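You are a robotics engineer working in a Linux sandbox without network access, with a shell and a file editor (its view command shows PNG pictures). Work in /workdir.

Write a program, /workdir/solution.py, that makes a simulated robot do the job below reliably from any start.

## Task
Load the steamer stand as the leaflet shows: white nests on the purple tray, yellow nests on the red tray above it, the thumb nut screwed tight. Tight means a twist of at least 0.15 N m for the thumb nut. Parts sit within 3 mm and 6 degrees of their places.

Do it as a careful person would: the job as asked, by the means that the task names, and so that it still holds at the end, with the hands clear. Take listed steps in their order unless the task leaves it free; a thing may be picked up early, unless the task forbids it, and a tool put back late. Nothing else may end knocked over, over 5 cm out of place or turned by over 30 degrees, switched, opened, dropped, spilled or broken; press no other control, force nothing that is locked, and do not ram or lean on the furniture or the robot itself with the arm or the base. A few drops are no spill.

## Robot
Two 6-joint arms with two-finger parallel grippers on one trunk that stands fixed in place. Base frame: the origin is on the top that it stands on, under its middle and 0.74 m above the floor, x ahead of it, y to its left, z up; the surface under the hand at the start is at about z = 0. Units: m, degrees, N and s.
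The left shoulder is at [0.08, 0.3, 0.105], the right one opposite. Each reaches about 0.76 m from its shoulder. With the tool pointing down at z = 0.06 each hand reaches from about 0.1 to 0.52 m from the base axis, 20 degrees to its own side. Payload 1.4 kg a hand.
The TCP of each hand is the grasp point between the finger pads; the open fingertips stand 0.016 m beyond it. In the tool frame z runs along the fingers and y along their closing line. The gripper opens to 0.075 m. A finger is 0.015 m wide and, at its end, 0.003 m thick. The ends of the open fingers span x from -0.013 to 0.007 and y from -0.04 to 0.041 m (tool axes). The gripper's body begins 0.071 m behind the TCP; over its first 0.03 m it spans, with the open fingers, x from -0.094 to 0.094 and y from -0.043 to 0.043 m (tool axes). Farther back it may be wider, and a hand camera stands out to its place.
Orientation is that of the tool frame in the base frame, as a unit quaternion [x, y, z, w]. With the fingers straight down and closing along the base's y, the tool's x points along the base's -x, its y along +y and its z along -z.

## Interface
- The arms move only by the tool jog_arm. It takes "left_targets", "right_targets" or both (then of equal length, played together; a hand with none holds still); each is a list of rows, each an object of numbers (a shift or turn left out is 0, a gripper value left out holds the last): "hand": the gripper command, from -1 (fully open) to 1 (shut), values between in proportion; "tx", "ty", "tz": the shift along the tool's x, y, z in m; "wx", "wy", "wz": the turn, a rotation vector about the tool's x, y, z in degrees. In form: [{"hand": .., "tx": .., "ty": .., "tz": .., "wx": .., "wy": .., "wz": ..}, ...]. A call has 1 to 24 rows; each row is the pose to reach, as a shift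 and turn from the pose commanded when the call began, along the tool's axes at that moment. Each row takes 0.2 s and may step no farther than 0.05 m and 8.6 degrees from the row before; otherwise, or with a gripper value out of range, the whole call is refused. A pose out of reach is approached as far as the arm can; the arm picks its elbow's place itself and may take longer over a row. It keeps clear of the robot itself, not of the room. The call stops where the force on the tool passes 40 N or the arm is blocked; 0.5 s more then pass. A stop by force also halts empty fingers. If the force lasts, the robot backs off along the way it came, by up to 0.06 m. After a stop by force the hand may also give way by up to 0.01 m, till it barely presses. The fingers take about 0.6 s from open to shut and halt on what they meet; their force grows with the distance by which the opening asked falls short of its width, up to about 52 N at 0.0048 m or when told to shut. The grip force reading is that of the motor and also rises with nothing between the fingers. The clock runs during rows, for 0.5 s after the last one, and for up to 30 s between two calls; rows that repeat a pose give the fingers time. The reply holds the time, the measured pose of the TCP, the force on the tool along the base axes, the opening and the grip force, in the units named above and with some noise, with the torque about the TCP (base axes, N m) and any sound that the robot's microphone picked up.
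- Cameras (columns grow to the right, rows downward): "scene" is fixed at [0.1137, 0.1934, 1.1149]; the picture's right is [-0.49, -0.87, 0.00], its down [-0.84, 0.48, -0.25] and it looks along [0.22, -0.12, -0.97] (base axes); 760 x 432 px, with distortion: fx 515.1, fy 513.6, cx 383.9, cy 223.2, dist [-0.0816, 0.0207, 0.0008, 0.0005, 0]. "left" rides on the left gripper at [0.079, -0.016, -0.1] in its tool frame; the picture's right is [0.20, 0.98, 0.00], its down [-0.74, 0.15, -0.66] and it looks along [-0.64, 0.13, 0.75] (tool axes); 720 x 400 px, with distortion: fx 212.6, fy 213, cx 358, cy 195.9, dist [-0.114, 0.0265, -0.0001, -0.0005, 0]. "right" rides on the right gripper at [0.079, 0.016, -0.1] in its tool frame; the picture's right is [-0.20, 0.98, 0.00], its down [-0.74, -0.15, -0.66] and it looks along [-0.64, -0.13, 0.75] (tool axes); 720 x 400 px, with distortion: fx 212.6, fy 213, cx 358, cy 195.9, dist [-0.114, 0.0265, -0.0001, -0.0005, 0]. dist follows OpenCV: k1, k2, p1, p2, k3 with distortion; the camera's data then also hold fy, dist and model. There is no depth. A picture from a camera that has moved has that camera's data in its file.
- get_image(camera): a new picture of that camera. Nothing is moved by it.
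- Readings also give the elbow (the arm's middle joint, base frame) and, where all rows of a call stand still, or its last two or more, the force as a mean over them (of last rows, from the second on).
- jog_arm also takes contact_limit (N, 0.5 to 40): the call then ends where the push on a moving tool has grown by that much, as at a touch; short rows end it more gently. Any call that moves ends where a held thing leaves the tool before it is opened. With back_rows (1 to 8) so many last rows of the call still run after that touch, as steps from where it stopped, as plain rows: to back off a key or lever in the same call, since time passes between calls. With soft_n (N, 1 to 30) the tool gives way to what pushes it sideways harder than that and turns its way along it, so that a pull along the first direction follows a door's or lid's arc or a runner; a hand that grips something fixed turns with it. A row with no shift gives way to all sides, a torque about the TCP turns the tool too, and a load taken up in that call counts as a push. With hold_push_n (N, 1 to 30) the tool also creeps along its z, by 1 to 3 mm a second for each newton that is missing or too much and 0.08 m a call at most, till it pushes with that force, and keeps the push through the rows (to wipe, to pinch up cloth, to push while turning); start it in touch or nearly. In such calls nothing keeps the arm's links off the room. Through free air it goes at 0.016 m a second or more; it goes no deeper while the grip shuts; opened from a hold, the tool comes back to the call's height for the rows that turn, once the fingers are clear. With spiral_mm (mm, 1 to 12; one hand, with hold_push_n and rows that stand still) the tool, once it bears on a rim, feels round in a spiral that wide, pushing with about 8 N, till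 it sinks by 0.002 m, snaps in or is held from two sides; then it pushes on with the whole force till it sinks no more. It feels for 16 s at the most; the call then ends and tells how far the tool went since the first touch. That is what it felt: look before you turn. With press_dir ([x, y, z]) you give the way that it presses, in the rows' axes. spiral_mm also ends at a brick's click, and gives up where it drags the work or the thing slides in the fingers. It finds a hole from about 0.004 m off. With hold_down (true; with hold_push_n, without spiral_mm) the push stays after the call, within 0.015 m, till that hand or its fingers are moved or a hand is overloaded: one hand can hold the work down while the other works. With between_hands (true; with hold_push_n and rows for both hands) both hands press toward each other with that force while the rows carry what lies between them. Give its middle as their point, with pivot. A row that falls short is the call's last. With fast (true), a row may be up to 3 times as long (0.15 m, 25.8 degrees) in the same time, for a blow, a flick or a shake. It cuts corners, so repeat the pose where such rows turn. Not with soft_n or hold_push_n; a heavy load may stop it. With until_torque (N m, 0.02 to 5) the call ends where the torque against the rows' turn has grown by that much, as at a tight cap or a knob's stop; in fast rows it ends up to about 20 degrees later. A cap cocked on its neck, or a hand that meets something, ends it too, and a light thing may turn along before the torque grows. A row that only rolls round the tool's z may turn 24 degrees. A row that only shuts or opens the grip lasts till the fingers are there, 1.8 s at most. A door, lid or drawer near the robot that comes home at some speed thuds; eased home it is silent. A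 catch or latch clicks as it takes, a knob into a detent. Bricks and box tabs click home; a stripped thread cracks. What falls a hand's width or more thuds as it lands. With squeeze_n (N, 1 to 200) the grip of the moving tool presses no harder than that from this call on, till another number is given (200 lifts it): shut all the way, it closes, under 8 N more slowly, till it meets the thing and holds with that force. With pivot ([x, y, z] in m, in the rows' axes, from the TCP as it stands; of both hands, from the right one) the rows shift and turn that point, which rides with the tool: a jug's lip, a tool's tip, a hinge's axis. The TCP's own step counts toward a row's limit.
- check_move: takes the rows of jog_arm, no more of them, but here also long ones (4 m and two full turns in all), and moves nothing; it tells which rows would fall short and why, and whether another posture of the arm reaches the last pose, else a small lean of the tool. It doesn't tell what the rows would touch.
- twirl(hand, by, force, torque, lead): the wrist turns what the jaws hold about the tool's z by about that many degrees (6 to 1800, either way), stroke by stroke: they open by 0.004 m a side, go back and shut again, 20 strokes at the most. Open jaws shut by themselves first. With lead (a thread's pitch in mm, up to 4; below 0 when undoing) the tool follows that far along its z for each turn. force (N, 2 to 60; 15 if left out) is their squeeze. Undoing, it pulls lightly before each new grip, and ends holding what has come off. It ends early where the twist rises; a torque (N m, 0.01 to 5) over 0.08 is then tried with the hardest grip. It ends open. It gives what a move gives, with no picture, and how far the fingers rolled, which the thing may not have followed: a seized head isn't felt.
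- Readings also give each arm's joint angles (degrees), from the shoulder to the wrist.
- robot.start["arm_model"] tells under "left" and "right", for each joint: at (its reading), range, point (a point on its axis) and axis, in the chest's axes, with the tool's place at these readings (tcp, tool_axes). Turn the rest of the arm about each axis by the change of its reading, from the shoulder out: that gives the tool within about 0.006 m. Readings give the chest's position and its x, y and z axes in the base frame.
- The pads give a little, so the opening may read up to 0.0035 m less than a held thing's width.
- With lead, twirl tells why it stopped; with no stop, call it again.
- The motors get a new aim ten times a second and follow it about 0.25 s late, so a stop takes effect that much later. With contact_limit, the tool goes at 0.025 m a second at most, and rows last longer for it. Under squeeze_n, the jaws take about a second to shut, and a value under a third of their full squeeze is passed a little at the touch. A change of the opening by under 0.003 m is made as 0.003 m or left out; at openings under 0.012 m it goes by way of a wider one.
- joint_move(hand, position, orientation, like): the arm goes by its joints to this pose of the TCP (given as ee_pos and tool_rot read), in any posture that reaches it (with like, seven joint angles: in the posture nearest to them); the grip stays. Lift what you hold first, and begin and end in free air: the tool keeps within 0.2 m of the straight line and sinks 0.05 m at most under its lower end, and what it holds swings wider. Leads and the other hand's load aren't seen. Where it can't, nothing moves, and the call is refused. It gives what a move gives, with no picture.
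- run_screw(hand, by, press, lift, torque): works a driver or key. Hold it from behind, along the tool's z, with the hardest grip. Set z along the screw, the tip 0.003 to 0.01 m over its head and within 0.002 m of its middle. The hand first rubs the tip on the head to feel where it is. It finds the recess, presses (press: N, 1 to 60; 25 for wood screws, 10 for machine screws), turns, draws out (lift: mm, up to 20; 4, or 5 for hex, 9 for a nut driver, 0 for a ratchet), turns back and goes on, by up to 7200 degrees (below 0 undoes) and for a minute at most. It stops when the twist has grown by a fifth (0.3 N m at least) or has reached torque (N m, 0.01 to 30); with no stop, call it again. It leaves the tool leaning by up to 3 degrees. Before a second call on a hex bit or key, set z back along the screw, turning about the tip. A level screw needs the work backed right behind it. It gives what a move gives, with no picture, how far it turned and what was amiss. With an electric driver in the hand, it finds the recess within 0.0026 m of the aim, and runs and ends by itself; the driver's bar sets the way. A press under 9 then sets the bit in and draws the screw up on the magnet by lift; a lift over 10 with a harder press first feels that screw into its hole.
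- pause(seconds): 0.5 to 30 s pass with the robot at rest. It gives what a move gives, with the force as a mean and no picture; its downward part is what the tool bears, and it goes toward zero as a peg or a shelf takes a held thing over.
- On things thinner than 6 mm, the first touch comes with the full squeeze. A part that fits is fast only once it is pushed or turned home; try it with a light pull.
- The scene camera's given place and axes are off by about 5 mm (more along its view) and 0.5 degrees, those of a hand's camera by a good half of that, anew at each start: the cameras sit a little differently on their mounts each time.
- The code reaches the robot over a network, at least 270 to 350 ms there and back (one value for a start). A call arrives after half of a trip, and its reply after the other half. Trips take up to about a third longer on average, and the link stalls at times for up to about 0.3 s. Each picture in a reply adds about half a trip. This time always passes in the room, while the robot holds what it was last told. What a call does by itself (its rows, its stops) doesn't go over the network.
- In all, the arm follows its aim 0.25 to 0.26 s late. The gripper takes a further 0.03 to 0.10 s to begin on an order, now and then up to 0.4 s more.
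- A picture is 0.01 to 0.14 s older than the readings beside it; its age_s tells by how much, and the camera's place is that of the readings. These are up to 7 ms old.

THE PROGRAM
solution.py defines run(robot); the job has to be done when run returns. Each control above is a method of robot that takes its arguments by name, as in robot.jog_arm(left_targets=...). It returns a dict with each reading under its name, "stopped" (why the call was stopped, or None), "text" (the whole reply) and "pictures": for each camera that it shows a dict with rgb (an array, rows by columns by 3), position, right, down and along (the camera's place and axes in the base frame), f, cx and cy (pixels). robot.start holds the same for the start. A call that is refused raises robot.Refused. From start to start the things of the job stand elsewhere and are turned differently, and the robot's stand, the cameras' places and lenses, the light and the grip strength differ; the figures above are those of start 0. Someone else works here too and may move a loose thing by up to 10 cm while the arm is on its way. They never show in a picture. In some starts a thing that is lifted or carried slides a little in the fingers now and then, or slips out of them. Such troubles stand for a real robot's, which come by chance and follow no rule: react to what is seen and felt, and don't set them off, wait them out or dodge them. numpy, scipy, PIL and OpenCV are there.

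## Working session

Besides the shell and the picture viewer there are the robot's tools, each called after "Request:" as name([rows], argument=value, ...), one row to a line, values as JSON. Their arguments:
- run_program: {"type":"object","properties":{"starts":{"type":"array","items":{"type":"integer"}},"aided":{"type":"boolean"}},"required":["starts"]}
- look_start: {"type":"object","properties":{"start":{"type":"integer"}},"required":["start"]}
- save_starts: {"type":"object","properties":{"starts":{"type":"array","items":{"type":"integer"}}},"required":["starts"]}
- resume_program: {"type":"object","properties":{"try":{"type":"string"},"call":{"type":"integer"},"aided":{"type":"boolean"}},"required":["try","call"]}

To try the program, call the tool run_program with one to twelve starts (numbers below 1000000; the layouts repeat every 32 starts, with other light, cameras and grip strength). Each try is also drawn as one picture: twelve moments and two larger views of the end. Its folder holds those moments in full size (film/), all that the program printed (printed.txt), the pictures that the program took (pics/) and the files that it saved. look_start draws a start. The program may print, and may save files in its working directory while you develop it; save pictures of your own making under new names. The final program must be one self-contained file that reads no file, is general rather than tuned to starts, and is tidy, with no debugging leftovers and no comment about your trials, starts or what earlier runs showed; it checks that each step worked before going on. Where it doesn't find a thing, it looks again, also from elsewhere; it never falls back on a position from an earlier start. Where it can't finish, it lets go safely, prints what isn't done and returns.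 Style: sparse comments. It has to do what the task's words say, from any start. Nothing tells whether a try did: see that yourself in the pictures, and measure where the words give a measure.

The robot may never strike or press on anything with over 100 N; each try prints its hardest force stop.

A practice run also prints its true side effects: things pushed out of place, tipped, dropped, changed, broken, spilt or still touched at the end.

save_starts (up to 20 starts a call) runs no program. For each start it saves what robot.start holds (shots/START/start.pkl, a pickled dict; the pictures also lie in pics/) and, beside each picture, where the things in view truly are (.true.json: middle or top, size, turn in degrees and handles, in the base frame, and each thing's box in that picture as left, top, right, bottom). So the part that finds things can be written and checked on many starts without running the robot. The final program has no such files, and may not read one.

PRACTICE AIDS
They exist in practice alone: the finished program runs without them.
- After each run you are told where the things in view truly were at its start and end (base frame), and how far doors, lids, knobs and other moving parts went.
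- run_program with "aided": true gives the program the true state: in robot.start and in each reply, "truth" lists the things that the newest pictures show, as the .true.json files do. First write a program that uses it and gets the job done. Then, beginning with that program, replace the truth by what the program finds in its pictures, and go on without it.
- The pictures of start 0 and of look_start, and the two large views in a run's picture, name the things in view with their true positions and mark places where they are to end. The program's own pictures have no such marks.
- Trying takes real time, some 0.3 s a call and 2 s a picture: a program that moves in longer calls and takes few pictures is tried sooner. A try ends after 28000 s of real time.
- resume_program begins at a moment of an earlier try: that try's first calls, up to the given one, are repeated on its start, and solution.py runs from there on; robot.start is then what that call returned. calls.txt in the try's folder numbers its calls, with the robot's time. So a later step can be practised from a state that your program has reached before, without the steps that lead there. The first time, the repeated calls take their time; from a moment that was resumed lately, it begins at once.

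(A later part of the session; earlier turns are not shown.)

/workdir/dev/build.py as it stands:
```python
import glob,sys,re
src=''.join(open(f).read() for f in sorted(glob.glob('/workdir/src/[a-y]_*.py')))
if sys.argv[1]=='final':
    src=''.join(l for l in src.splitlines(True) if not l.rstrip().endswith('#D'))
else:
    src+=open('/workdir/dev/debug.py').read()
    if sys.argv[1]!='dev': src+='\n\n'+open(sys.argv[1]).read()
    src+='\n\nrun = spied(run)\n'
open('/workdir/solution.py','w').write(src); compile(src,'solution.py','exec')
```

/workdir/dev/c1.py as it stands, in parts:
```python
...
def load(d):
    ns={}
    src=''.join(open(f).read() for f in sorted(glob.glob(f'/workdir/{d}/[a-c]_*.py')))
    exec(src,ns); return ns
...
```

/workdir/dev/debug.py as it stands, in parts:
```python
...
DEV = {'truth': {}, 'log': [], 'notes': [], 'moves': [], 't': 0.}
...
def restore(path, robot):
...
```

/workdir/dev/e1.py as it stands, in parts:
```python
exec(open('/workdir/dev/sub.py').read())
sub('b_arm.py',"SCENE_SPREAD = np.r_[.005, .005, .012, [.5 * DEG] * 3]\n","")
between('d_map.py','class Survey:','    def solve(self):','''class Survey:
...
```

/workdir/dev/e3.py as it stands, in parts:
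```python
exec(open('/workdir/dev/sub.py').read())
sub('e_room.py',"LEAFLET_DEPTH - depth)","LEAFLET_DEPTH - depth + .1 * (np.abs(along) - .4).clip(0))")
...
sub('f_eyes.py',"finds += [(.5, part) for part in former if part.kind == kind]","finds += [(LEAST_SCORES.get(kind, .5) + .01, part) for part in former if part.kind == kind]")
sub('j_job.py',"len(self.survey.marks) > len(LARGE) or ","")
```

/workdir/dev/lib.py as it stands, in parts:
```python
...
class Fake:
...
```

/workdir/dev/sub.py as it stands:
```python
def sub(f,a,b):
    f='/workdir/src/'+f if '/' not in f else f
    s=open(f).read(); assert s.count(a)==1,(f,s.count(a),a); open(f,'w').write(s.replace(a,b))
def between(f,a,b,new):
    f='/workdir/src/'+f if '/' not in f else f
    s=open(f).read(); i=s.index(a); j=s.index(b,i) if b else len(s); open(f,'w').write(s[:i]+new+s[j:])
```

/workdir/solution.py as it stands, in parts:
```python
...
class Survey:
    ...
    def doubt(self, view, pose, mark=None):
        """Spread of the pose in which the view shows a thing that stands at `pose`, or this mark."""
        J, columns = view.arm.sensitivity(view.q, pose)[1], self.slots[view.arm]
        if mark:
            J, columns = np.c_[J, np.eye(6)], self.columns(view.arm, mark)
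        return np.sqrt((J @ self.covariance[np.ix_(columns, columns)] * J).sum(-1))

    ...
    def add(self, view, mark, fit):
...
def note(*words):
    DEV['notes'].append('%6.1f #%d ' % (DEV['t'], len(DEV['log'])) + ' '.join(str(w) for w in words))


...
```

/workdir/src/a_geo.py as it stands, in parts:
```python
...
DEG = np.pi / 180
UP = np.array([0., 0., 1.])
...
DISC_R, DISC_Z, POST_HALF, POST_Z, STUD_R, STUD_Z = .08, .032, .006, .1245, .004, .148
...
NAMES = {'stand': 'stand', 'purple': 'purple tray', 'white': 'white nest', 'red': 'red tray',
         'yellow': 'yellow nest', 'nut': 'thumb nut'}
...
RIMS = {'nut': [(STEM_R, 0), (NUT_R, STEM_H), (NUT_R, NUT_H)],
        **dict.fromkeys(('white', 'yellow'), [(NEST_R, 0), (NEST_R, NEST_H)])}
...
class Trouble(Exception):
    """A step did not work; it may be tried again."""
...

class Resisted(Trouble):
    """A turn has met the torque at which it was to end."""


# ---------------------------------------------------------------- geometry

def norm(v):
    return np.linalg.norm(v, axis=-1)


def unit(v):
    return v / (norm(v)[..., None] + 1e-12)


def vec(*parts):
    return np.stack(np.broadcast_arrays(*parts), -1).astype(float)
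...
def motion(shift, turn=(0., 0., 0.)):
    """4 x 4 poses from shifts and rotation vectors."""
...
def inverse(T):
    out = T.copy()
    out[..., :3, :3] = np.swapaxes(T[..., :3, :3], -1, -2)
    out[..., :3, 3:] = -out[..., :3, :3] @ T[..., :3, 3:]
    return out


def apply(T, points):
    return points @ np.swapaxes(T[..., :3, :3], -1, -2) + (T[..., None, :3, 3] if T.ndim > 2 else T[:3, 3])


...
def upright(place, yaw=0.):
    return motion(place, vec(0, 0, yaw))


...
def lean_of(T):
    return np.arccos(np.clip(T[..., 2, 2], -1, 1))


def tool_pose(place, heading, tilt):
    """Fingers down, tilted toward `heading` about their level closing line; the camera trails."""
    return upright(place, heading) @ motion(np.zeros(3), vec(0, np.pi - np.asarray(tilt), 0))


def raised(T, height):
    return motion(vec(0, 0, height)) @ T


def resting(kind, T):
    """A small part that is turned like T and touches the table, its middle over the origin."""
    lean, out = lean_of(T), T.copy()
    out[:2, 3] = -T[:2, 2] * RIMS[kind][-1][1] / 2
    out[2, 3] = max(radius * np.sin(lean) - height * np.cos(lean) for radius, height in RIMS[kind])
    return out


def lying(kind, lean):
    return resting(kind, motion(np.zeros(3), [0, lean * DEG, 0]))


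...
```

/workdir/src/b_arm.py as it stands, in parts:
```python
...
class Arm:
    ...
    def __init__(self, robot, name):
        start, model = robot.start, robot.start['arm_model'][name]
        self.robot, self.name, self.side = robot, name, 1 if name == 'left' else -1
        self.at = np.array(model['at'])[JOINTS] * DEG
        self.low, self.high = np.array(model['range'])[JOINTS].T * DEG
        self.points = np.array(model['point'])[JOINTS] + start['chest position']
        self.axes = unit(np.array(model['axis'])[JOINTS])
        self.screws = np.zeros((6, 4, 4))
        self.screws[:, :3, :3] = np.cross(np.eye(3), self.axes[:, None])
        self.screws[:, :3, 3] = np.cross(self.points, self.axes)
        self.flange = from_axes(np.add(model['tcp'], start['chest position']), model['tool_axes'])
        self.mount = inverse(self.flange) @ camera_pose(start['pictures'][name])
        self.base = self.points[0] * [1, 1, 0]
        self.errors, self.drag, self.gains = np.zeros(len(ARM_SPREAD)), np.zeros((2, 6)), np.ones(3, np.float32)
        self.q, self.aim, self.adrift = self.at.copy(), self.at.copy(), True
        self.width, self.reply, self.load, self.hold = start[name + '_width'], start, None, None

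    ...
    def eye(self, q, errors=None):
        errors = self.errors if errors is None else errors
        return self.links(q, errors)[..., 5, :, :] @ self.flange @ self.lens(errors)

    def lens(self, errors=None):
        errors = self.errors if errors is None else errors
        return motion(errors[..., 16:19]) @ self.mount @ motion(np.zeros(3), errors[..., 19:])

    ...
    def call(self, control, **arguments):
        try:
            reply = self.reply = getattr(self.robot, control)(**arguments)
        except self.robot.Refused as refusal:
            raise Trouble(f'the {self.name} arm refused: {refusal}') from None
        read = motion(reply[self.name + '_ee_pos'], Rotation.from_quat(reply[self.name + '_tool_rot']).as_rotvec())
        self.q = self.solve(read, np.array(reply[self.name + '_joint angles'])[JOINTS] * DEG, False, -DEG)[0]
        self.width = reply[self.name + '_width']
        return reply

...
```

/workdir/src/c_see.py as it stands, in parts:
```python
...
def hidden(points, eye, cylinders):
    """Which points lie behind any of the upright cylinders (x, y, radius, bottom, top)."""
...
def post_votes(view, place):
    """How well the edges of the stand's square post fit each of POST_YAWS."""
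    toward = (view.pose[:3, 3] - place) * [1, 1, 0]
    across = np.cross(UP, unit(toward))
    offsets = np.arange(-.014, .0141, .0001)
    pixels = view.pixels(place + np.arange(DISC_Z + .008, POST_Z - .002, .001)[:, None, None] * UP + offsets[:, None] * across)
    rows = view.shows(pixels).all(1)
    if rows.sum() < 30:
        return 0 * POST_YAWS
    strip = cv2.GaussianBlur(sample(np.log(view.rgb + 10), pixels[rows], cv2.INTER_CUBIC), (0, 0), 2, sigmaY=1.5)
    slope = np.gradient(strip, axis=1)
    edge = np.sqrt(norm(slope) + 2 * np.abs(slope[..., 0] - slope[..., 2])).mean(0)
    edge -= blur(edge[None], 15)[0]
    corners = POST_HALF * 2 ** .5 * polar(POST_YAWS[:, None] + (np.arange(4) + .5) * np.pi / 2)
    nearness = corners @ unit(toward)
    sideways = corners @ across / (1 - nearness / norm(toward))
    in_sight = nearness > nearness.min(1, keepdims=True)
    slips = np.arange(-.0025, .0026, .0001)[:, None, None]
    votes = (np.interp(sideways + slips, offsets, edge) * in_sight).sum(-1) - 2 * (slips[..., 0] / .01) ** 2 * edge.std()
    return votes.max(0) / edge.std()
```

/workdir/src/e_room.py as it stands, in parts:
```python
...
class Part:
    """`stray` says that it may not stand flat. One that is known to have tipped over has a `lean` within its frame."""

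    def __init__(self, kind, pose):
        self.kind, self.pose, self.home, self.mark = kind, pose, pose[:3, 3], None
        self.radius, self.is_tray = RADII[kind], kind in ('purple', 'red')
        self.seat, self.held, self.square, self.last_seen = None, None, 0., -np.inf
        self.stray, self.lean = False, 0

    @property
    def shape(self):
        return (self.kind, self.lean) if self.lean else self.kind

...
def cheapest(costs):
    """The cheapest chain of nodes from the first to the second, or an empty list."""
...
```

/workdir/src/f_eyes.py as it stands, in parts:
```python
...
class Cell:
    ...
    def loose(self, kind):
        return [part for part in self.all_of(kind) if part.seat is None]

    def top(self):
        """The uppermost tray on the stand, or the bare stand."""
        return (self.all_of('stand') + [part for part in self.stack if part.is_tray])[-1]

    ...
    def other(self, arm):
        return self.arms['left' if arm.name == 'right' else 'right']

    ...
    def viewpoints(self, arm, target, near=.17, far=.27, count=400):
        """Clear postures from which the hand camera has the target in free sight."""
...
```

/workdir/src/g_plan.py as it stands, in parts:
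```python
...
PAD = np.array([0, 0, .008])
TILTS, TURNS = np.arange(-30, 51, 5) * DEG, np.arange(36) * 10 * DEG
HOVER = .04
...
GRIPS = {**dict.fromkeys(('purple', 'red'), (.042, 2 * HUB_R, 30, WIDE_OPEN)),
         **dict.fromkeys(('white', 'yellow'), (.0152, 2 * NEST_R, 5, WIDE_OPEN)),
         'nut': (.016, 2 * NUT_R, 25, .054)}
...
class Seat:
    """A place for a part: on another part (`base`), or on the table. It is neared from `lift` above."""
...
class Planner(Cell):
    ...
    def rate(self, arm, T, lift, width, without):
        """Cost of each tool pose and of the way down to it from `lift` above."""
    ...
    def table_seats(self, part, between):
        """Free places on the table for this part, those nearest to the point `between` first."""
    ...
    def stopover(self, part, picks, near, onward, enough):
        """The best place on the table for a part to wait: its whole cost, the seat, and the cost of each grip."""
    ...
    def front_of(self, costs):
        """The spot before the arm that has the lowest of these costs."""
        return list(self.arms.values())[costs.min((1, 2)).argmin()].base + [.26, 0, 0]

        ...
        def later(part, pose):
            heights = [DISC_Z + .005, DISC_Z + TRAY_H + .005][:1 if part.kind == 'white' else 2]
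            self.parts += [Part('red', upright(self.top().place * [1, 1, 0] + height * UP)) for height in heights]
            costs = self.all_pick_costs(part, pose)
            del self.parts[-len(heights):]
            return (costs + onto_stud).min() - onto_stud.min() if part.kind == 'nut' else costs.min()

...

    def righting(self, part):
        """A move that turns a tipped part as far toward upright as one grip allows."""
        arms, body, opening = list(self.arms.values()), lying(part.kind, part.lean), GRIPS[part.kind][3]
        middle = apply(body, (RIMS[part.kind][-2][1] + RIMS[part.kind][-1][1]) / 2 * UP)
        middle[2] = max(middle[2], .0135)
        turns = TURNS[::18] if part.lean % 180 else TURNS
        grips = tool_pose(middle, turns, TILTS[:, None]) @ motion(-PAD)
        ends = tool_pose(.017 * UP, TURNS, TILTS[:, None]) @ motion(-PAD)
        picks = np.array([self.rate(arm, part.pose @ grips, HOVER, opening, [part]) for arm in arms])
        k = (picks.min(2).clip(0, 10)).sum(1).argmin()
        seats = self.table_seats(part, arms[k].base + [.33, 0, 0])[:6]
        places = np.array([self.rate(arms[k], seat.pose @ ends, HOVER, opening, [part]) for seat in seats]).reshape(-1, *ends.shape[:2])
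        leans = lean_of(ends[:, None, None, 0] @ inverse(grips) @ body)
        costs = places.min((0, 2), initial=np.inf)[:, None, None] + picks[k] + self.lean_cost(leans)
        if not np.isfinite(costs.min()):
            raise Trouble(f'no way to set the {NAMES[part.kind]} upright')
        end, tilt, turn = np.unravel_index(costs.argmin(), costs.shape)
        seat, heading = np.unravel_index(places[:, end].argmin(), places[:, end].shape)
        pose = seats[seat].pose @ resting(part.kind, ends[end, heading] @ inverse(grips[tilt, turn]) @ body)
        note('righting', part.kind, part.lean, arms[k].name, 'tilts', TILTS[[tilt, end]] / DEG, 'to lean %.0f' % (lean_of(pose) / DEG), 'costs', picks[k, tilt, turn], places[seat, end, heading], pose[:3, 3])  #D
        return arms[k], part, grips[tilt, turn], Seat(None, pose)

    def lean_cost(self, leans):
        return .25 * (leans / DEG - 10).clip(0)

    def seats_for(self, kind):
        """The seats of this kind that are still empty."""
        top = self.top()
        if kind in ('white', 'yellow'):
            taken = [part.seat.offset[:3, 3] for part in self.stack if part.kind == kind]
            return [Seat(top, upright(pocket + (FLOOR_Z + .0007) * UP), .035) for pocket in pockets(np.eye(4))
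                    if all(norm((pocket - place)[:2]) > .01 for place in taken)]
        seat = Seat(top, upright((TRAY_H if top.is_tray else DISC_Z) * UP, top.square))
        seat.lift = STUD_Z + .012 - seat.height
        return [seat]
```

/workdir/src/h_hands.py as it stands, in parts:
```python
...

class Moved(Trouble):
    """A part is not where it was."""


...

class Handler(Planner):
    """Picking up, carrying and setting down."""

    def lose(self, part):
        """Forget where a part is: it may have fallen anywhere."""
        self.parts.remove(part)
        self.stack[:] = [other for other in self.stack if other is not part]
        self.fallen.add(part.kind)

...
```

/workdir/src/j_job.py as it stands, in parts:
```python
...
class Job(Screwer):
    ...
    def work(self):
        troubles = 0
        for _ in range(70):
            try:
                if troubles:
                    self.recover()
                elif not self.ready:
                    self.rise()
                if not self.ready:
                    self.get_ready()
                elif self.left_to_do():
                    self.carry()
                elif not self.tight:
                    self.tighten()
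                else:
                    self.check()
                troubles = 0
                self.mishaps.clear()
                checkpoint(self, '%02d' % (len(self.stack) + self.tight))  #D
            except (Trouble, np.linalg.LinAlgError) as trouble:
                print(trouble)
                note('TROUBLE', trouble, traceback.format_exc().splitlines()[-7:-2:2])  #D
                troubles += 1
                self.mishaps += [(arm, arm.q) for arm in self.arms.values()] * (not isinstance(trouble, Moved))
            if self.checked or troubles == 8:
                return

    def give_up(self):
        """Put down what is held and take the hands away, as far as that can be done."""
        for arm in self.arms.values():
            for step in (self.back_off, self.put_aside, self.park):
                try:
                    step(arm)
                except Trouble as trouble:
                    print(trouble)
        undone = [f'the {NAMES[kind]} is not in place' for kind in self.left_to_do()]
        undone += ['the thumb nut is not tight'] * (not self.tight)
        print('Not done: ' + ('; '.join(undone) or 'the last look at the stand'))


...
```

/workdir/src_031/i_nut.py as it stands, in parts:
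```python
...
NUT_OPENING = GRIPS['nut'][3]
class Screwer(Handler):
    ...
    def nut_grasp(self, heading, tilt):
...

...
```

```bash
cd /workdir; grep "EXAMINE\|righting\|TROUBLE\|chosen\|lowered\|gripped" runs/035_start315/notes.txt | cut -c1-190 | head -48; python dev/score.py 035
```

```text
1140.7 #11 EXAMINE white 0.66 90 TRUE [0.405, 0.187, 0.028] err [  9.25   0.28 -19.  ] yaw 160/71 tilt 90
1170.3 #23 EXAMINE yellow 0.91 180 TRUE [0.346, -0.163, 0.009] err [ 8.15 -0.19  0.  ] yaw -98/0 tilt 180
1187.8 #32 EXAMINE nut 0.92 180 TRUE [0.352, -0.25, 0.012] err [ 8.94 -0.5   0.  ] yaw 111/-0 tilt 180
1187.8 #32 righting white 90 left tilts [-30.  50.] to lean 10 costs 3.2787949205189895 1.9990189233917854 [0.48 0.3  0.  ]
1225.7 #48 gripped white width 55.2 6.4
1246.1 #56 lowered [-2.65  0.92 -0.38] [-0.5, 0.0, -0.4]
1262.8 #67 EXAMINE white 0.82 0 TRUE [0.469, 0.304, 0.009] err [10.72 -0.75  0.  ] yaw 162/-0 tilt 0
1262.8 #67 righting yellow 180 right tilts [ 50. -30.] to lean 100 costs 1.7945977651748404 3.2408524804212484 [ 0.44 -0.39  0.03]
1287.2 #77 gripped yellow width 54.8 4.8
1306.9 #85 lowered [0.3  0.51 0.84] [-0.5, -0.7, 0.6]
1327.6 #96 EXAMINE yellow 0.88 90 TRUE [0.425, -0.386, 0.028] err [  8.61  -0.48 -19.  ] yaw 172/82 tilt 90
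1327.6 #96 righting yellow 90 right tilts [-30.  50.] to lean 10 costs 3.65548903752631 1.7881030405182696 [ 0.36 -0.16  0.  ]
1349.4 #106 gripped yellow width 55.0 6.2
1369.6 #114 lowered [-3.14 -2.2  -0.15] [0.3, -0.2, -0.6]
1388.8 #125 EXAMINE yellow 0.92 0 TRUE [0.353, -0.176, 0.009] err [ 8.18 -0.73 -0.  ] yaw 117/-0 tilt 0
1388.8 #125 righting nut 180 right tilts [-25.  50.] to lean 105 costs 2.8438601985302903 1.825183043152073 [ 0.39 -0.29  0.02]
1406.8 #134 gripped nut width 32.8 21.1
1421.2 #141 lowered [-1.69 -0.95  0.91] [-2.4, -0.7, 1.8]
1438.6 #152 EXAMINE nut 0.84 47 TRUE [0.373, -0.288, 0.014] err [ 8.01  0.54 -2.  ] yaw 11/-20 tilt 47
1438.6 #152 righting nut 47 right tilts [-5. 35.] to lean 7 costs 0.18513335099404504 0.9044001839354486 [ 0.4  -0.29  0.  ]
1456.9 #161 gripped nut width 32.8 21.9
1475.2 #170 lowered [-2.54 -0.1   2.2 ] [-2.4, 0.0, 1.3]
1493.2 #181 EXAMINE nut 0.93 0 TRUE [0.387, -0.292, 0.012] err [ 8.92 -0.25  0.  ] yaw 23/-0 tilt 0
1493.2 #181 chosen purple right tilt 35 cost 4.2 [0.26 0.24 0.  ] -> [0.28 0.   0.03]
1518.0 #191 chosen purple right tilt 40 cost 4.3 [0.26 0.24 0.  ] -> [0.28 0.   0.03]
1540.2 #204 gripped purple width 26.0 27.1
1587.7 #229 chosen white left tilt 5 cost 0.3 [0.48 0.3  0.  ] -> [ 0.33 -0.    0.04]
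1615.3 #240 gripped white width 55.2 6.0
1634.1 #252 lowered [-0.35 -0.51  0.19] [-1.0, 2.5, -0.3]
1637.7 #255 chosen white left tilt 10 cost 0.5 [0.42 0.   0.  ] -> [ 0.27 -0.05  0.04]
1659.9 #268 gripped white width 55.0 5.5
1679.1 #280 lowered [ 0.29 -0.47  0.54] [-0.5, 2.3, -0.6]
1682.4 #283 chosen white left tilt -5 cost 1.7 [0.45 0.1  0.  ] -> [0.29 0.06 0.04]
1703.5 #294 gripped white width 55.2 5.9
1724.1 #305 lowered [-0.02  0.41  0.29] [0.5, 1.3, 0.2]
1727.2 #308 chosen white left tilt 35 cost 2.4 [0.57 0.26 0.  ] -> [0.22 0.01 0.04]
1752.2 #321 gripped white width 55.0 5.4
1771.8 #331 lowered [ 0.64 -0.81  0.58] [-1.4, 1.9, 0.6]
1774.9 #334 chosen red right tilt 20 cost 2.9 [ 0.27 -0.37  0.  ] -> [0.28 0.   0.08]
1803.1 #343 chosen red right tilt 20 cost 2.8 [ 0.27 -0.37  0.  ] -> [0.28 0.01 0.08]
1819.3 #352 gripped red width 26.0 26.8
1871.0 #379 chosen yellow right tilt 15 cost 0.4 [ 0.36 -0.18  0.  ] -> [ 0.33 -0.    0.09]
1901.3 #393 gripped yellow width 55.0 5.7
1922.6 #407 lowered [ 0.37 -0.03 -0.55] [-3.0, -3.4, -2.2]
1926.7 #410 chosen yellow right tilt 5 cost 0.9 [ 0.5  -0.29  0.  ] -> [ 0.27 -0.05  0.09]
1954.4 #424 gripped yellow width 55.2 6.2
1978.3 #437 lowered [ 0.01 -0.38 -0.48] [0.7, 0.2, 0.6]
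1981.8 #440 chosen yellow right tilt 25 cost 1.4 [ 0.46 -0.19  0.  ] -> [0.29 0.06 0.09]
035_start315 2 1 1 2 | 1 0 0 0 | tray tilts [0, 0] nut z 0.144 stud tries 3 lowered 13 troubles []
```

```bash
cd /workdir && cp -r src src_035 && python dev/build.py final && wc solution.py && awk 'length>120{print FILENAME":"FNR": "length}' src/*.py | wc -l && for f in src/*.py; do awk -v f=$f 'length>120 && $0 !~ /#D$/ {print f":"FNR": "$0}' $f; done; python -m pyflakes solution.py 2>&1 | head; python - <<'E'
import ast,re,collections
src=open('/workdir/solution.py').read(); t=ast.parse(src)
names=set()
for n in ast.walk(t):
    if isinstance(n,(ast.FunctionDef,ast.ClassDef)): names.add(n.name)
    if isinstance(n,ast.Name) and isinstance(n.ctx,ast.Store): names.add(n.id)
    if isinstance(n,ast.Attribute) and isinstance(n.ctx,ast.Store): names.add(n.attr)
    if isinstance(n,ast.arg): names.add(n.arg)
print([n for n in names if len(re.findall(r'\b'+n+r'\b',src))<2])
# unused locals/args
for f in ast.walk(t):
    if isinstance(f,ast.FunctionDef):
        st={n.id for n in ast.walk(f) if isinstance(n,ast.Name) and isinstance(n.ctx,ast.Store)}|{a.arg for a in f.args.args}
        ld={n.id for n in ast.walk(f) if isinstance(n,ast.Name) and isinstance(n.ctx,ast.Load)}
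        u=st-ld-{'_','self'}
        if u: print(f.name,u)
ld={n.attr for n in ast.walk(t) if isinstance(n,ast.Attribute) and isinstance(n.ctx,ast.Load)}
print({n.attr for n in ast.walk(t) if isinstance(n,ast.Attribute) and isinstance(n.ctx,ast.Store)}-ld)
E
```

```text
  2220  13639 110558 solution.py
27
src/c_see.py:160:         return ((flat * (1 + rr * (k1 + rr * (k2 + rr * k3)))[..., None] + skew) * self.focal + self.middle).clip(-9999, 9999)
src/c_see.py:250:     return (np.clip((radius - distance) / step + .5, 0, 1) * np.clip((distance - hole) / step + .5, 0, 1)).astype(np.float32)
src/c_see.py:349:     pixels = view.pixels(place + np.arange(DISC_Z + .008, POST_Z - .002, .001)[:, None, None] * UP + offsets[:, None] * across)
src/c_see.py:362:     votes = (np.interp(sideways + slips, offsets, edge) * in_sight).sum(-1) - 2 * (slips[..., 0] / .01) ** 2 * edge.std()
src/e_room.py:171:             stops = cheapest(np.where([[(a, b) in legs for b in range(len(nodes))] for a in range(len(nodes))], costs, np.inf))
src/e_room.py:187:         above = tool_pose(T[end, :3, 3] + lift[:, None] * UP - back[:, None] * unit(out[end]), headings[end], tilts[end] + more)
src/e_room.py:188:         share, reach, height, aside = np.random.default_rng(0).uniform([-.2, .16, .07, -.25], [1.2, .5, .27, .25], (150, 4)).T
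src/e_room.py:191:         tilt = np.maximum(tilt, (height - .15) * 3 + (reach - .3).clip(0) * 1.8) if arm.load is None or not arm.load.is_tray else tilt
src/f_eyes.py:97:         spread = np.r_[.015, .015, 2 * doubt[2] + .001, 2 * doubt[3:5] + .5 * DEG, .1 if part.is_tray or part.lean else .001]
src/f_eyes.py:273:         return q[[not hidden(target[None] + .01 * UP, eye, blockers)[0] for eye in arm.eye(q)[:, :3, 3]]] if len(q) else q
src/g_plan.py:96:                 gap = np.minimum(gap, norm((spots - other.place)[:, :2]) - other.radius - .015 * (other.kind == 'stand'))
src/g_plan.py:169:                     cost, seat, there = self.stopover(part, picks, self.front_of(picks), lambda pose: later(part, pose), picks.min() + 1)
src/g_plan.py:184:         places = np.array([self.rate(arms[k], seat.pose @ ends, HOVER, opening, [part]) for seat in seats]).reshape(-1, *ends.shape[:2])
src/h_hands.py:123:         arm.load, arm.hold, part.mark, part.stray, part.last_seen = part, inverse(arm.lens()) @ held, None, False, -np.inf
src/h_hands.py:292:             return motion(aside) @ raised(seat.pose @ turn @ upright(np.zeros(3), yaw) @ inverse(tray.held), height - seat.height)
src/i_nut.py:55:             costs = self.rate(arm, self.nut_grasp(headings, tilts[:, None]), .004, NUT_OPENING + .006, [nut, self.top()])
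python3.13: No module named pyflakes
[]
{'reply'}
```

```bash
cd /workdir && python - <<'E'
exec(open('/workdir/dev/sub.py').read())
sub('a_geo.py','''class Resisted(Trouble):
    """A turn has met the torque at which it was to end."""
''','''class Resisted(Trouble):
    """A turn has met the torque at which it was to end."""


class Moved(Trouble):
    """A part is not where it was."""


class Unseen(Trouble):
    """A part does not show where it should."""


# A computation that runs out of data counts as a failed step, too.
FAULTS = (Trouble, ValueError, IndexError)
''')
between('h_hands.py','class Moved(Trouble):','class Handler(Planner):','')
sub('j_job.py',"except (Trouble, np.linalg.LinAlgError) as trouble:","except FAULTS as trouble:")
sub('j_job.py',"""                    step(arm)
                except Trouble as trouble:""","""                    step(arm)
                except FAULTS as trouble:""")
sub('b_arm.py',"self.width, self.reply, self.load, self.hold = start[name + '_width'], start, None, None","self.width, self.load, self.hold = start[name + '_width'], None, None")
sub('b_arm.py',"""            reply = self.reply = getattr(self.robot, control)(**arguments)
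""","""            reply = getattr(self.robot, control)(**arguments)
            self.reply = reply  #D
""")
sub('c_see.py',"""        return ((flat * (1 + rr * (k1 + rr * (k2 + rr * k3)))[..., None] + skew) * self.focal + self.middle).clip(-9999, 9999)
""","""        bent = flat * (1 + rr * (k1 + rr * (k2 + rr * k3)))[..., None] + skew
        return (bent * self.focal + self.middle).clip(-9999, 9999)
""")
sub('c_see.py',"""    return (np.clip((radius - distance) / step + .5, 0, 1) * np.clip((distance - hole) / step + .5, 0, 1)).astype(np.float32)
""","""    within, beyond = (np.clip(depth / step + .5, 0, 1) for depth in (radius - distance, distance - hole))
    return (within * beyond).astype(np.float32)
""")
sub('c_see.py',"""    offsets = np.arange(-.014, .0141, .0001)
    pixels = view.pixels(place + np.arange(DISC_Z + .008, POST_Z - .002, .001)[:, None, None] * UP + offsets[:, None] * across)
""","""    offsets, heights = np.arange(-.014, .0141, .0001), np.arange(DISC_Z + .008, POST_Z - .002, .001)
    pixels = view.pixels(place + heights[:, None, None] * UP + offsets[:, None] * across)
""")
sub('c_see.py',"""    votes = (np.interp(sideways + slips, offsets, edge) * in_sight).sum(-1) - 2 * (slips[..., 0] / .01) ** 2 * edge.std()
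    return votes.max(0) / edge.std()
""","""    votes = (np.interp(sideways + slips, offsets, edge) * in_sight).sum(-1) / edge.std()
    return (votes - 2 * (slips[..., 0] / .01) ** 2).max(0)
""")
sub('e_room.py',"""            stops = cheapest(np.where([[(a, b) in legs for b in range(len(nodes))] for a in range(len(nodes))], costs, np.inf))
""","""            judged = [[(a, b) in legs for b in range(len(nodes))] for a in range(len(nodes))]
            stops = cheapest(np.where(judged, costs, np.inf))
""")
sub('e_room.py',"""        above = tool_pose(T[end, :3, 3] + lift[:, None] * UP - back[:, None] * unit(out[end]), headings[end], tilts[end] + more)
        share, reach, height, aside = np.random.default_rng(0).uniform([-.2, .16, .07, -.25], [1.2, .5, .27, .25], (150, 4)).T
""","""        above = tool_pose(T[end, :3, 3] + lift[:, None] * UP - back[:, None] * unit(out[end]),
                          headings[end], tilts[end] + more)
        share, reach, height, aside = np.random.default_rng(0).uniform(
            [-.2, .16, .07, -.25], [1.2, .5, .27, .25], (150, 4)).T
""")
sub('e_room.py',"""        tilt = np.maximum(tilt, (height - .15) * 3 + (reach - .3).clip(0) * 1.8) if arm.load is None or not arm.load.is_tray else tilt
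""","""        if arm.load is None or not arm.load.is_tray:
            tilt = np.maximum(tilt, (height - .15) * 3 + (reach - .3).clip(0) * 1.8)
""")
sub('f_eyes.py',"""        spread = np.r_[.015, .015, 2 * doubt[2] + .001, 2 * doubt[3:5] + .5 * DEG, .1 if part.is_tray or part.lean else .001]
""","""        turn = .1 if part.is_tray or part.lean else .001
        spread = np.r_[.015, .015, 2 * doubt[2] + .001, 2 * doubt[3:5] + .5 * DEG, turn]
""")
sub('f_eyes.py',"""        return q[[not hidden(target[None] + .01 * UP, eye, blockers)[0] for eye in arm.eye(q)[:, :3, 3]]] if len(q) else q
""","""        return q[~hidden(np.tile(target + .01 * UP, (len(q), 1)), arm.eye(q)[:, :3, 3], blockers)] if len(q) else q
""")
sub('g_plan.py',"""                gap = np.minimum(gap, norm((spots - other.place)[:, :2]) - other.radius - .015 * (other.kind == 'stand'))
""","""                berth = other.radius + .015 * (other.kind == 'stand')
                gap = np.minimum(gap, norm((spots - other.place)[:, :2]) - berth)
""")
sub('g_plan.py',"""                    cost, seat, there = self.stopover(part, picks, self.front_of(picks), lambda pose: later(part, pose), picks.min() + 1)
""","""                    cost, seat, there = self.stopover(
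                        part, picks, self.front_of(picks), lambda pose: later(part, pose), picks.min() + 1)
""")
between('g_plan.py','    def righting(self, part):','    def seats_for','''    def righting(self, part):
        """A move that turns a tipped part as far toward upright as one grip allows."""
        body, opening = lying(part.kind, part.lean), GRIPS[part.kind][3]
        middle = apply(body, np.mean([height for _, height in RIMS[part.kind][-2:]]) * UP)
        middle[2] = max(middle[2], .0135)
        grips = tool_pose(middle, TURNS[::18] if part.lean % 180 else TURNS, TILTS[:, None]) @ motion(-PAD)
        picks = {arm: self.rate(arm, part.pose @ grips, HOVER, opening, [part]) for arm in self.arms.values()}
        arm = min(picks, key=lambda arm: picks[arm].min(1).clip(0, 10).sum())
        seats = self.table_seats(part, arm.base + [.33, 0, 0])[:6]
        ends = tool_pose(.017 * UP, TURNS, TILTS[:, None]) @ motion(-PAD)
        places = np.reshape([self.rate(arm, seat.pose @ ends, HOVER, opening, [part]) for seat in seats],
                            (-1, *ends.shape[:2]))
        leans = lean_of(ends[:, None, None, 0] @ inverse(grips) @ body)
        costs = places.min((0, 2), initial=np.inf)[:, None, None] + picks[arm] + .25 * (leans / DEG - 10).clip(0)
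        if not np.isfinite(costs.min()):
            raise Trouble(f'no way to set the {NAMES[part.kind]} upright')
        end, tilt, turn = np.unravel_index(costs.argmin(), costs.shape)
        seat, heading = np.unravel_index(places[:, end].argmin(), places[:, end].shape)
        pose = seats[seat].pose @ resting(part.kind, ends[end, heading] @ inverse(grips[tilt, turn]) @ body)
        note('righting', part.kind, part.lean, arm.name, 'tilts', TILTS[[tilt, end]] / DEG, 'to lean %.0f' % (lean_of(pose) / DEG), 'costs', picks[arm][tilt, turn], places[seat, end, heading], pose[:3, 3])  #D
        return arm, part, grips[tilt, turn], Seat(None, pose)

''')
sub('h_hands.py',"""        arm.load, arm.hold, part.mark, part.stray, part.last_seen = part, inverse(arm.lens()) @ held, None, False, -np.inf
""","""        arm.load, arm.hold = part, inverse(arm.lens()) @ held
        part.mark, part.stray, part.last_seen = None, False, -np.inf
""")
sub('h_hands.py',"""            return motion(aside) @ raised(seat.pose @ turn @ upright(np.zeros(3), yaw) @ inverse(tray.held), height - seat.height)
""","""            seated = seat.pose @ turn @ upright(np.zeros(3), yaw) @ inverse(tray.held)
            return motion(aside) @ raised(seated, height - seat.height)
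""")
sub('i_nut.py',"""            costs = self.rate(arm, self.nut_grasp(headings, tilts[:, None]), .004, NUT_OPENING + .006, [nut, self.top()])
""","""            grasps = self.nut_grasp(headings, tilts[:, None])
            costs = self.rate(arm, grasps, .004, NUT_OPENING + .006, [nut, self.top()])
""")
E
sed -n '/^def hidden/,/^def pockets/p' src/c_see.py; python dev/build.py final; awk 'length>120' solution.py | wc -l
```

```text
def hidden(points, eye, cylinders):
    """Which points lie behind any of the upright cylinders (x, y, radius, bottom, top)."""
    if not len(cylinders):
        return np.zeros(len(points), bool)
    x, y, radius, bottom, top = np.asarray(cylinders, float).T[..., None]
    ray = eye - points
    ends = np.sort([(level - points[:, 2]) / (ray[:, 2] + 1e-9) for level in (bottom, top)], 0).clip(0, 1)
    offset = vec(x, y) - points[:, :2]
    along = np.clip((offset * ray[:, :2]).sum(-1) / (norm(ray[:, :2]) ** 2 + 1e-12), *ends)
    return ((norm(offset - along[..., None] * ray[:, :2]) < radius) & (ends[1] > ends[0])).any(0)


def pockets(tray):
0
```

```bash
cd /workdir && python - <<'E'
exec(open('/workdir/dev/sub.py').read())
sub('e_room.py','''"""`stray` says that it may not stand flat. One that is known to have tipped over has a `lean` within its frame."""''','''"""A thing of the job. A `stray` one may not stand flat; one that is known to have tipped over has a `lean`."""''')
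E
cat > dev/c7.py <<'E'
exec(open('/workdir/dev/lib.py').read())
st0,_=pickle.load(open('runs/031_start315/log.pkl','rb'))
job=restore('/workdir/runs/031_start315/state_00.pkl',Fake(st0))
for kind,lean in (('nut',47),('nut',84),('nut',180),('yellow',90),('white',180)):
    p=job.loose(kind)[0]; p.lean=lean; job.righting(p); p.lean=0
print('\n'.join(DEV['notes']))
print(job.viewpoints(job.arms['left'],job.top().place).shape)
E
python dev/c7.py && python dev/build.py dev
```

```text
   0.0 #0 righting nut 47 right tilts [-10.  30.] to lean 7 costs 0.21389994987112573 0.6700750632486484 [ 0.4  -0.29  0.  ]
   0.0 #0 righting nut 84 right tilts [-20.  50.] to lean 14 costs 1.5505242837242017 1.7974563164510877 [ 0.36 -0.25  0.  ]
   0.0 #0 righting nut 180 right tilts [ 50. -30.] to lean 100 costs 1.8924907897253607 3.2499258383976444 [ 0.42 -0.42  0.02]
   0.0 #0 righting yellow 90 right tilts [-10.  50.] to lean 30 costs 0.8614468295151875 1.7881257303836442 [ 0.32 -0.18  0.01]
   0.0 #0 righting white 180 left tilts [-20.  50.] to lean 110 costs 2.1152902186682674 2.128993345637758 [0.15 0.12 0.03]
(56, 6)
```

```bash
cd /workdir && python - <<'E'
exec(open('/workdir/dev/sub.py').read())
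sub('g_plan.py',"""        leans = lean_of(ends[:, None, None, 0] @ inverse(grips) @ body)
        costs = places.min((0, 2), initial=np.inf)[:, None, None] + picks[arm] + .25 * (leans / DEG - 10).clip(0)
""","""        leans = lean_of(ends[:, None, None, 0] @ inverse(grips) @ body) / DEG
        askew = np.interp(leans, [10, 100, 180], [0, 22, 120])
        costs = places.min((0, 2), initial=np.inf)[:, None, None] + picks[arm] + askew
""")
E
python dev/c7.py && python dev/build.py dev
```

```text
   0.0 #0 righting nut 47 right tilts [-10.  30.] to lean 7 costs 0.21389994987112573 0.6700750632486484 [ 0.4  -0.29  0.  ]
   0.0 #0 righting nut 84 right tilts [-20.  50.] to lean 14 costs 1.5505242837242017 1.7974563164510877 [ 0.36 -0.25  0.  ]
   0.0 #0 righting nut 180 right tilts [ 50. -30.] to lean 100 costs 1.8924907897253607 3.2499258383976444 [ 0.42 -0.42  0.02]
   0.0 #0 righting yellow 90 right tilts [-10.  50.] to lean 30 costs 0.8614468295151875 1.7881257303836442 [ 0.32 -0.18  0.01]
   0.0 #0 righting white 180 left tilts [ 50. -30.] to lean 100 costs 3.8773451289046337 3.4070553278884117 [0.48 0.31 0.03]
(56, 6)
```

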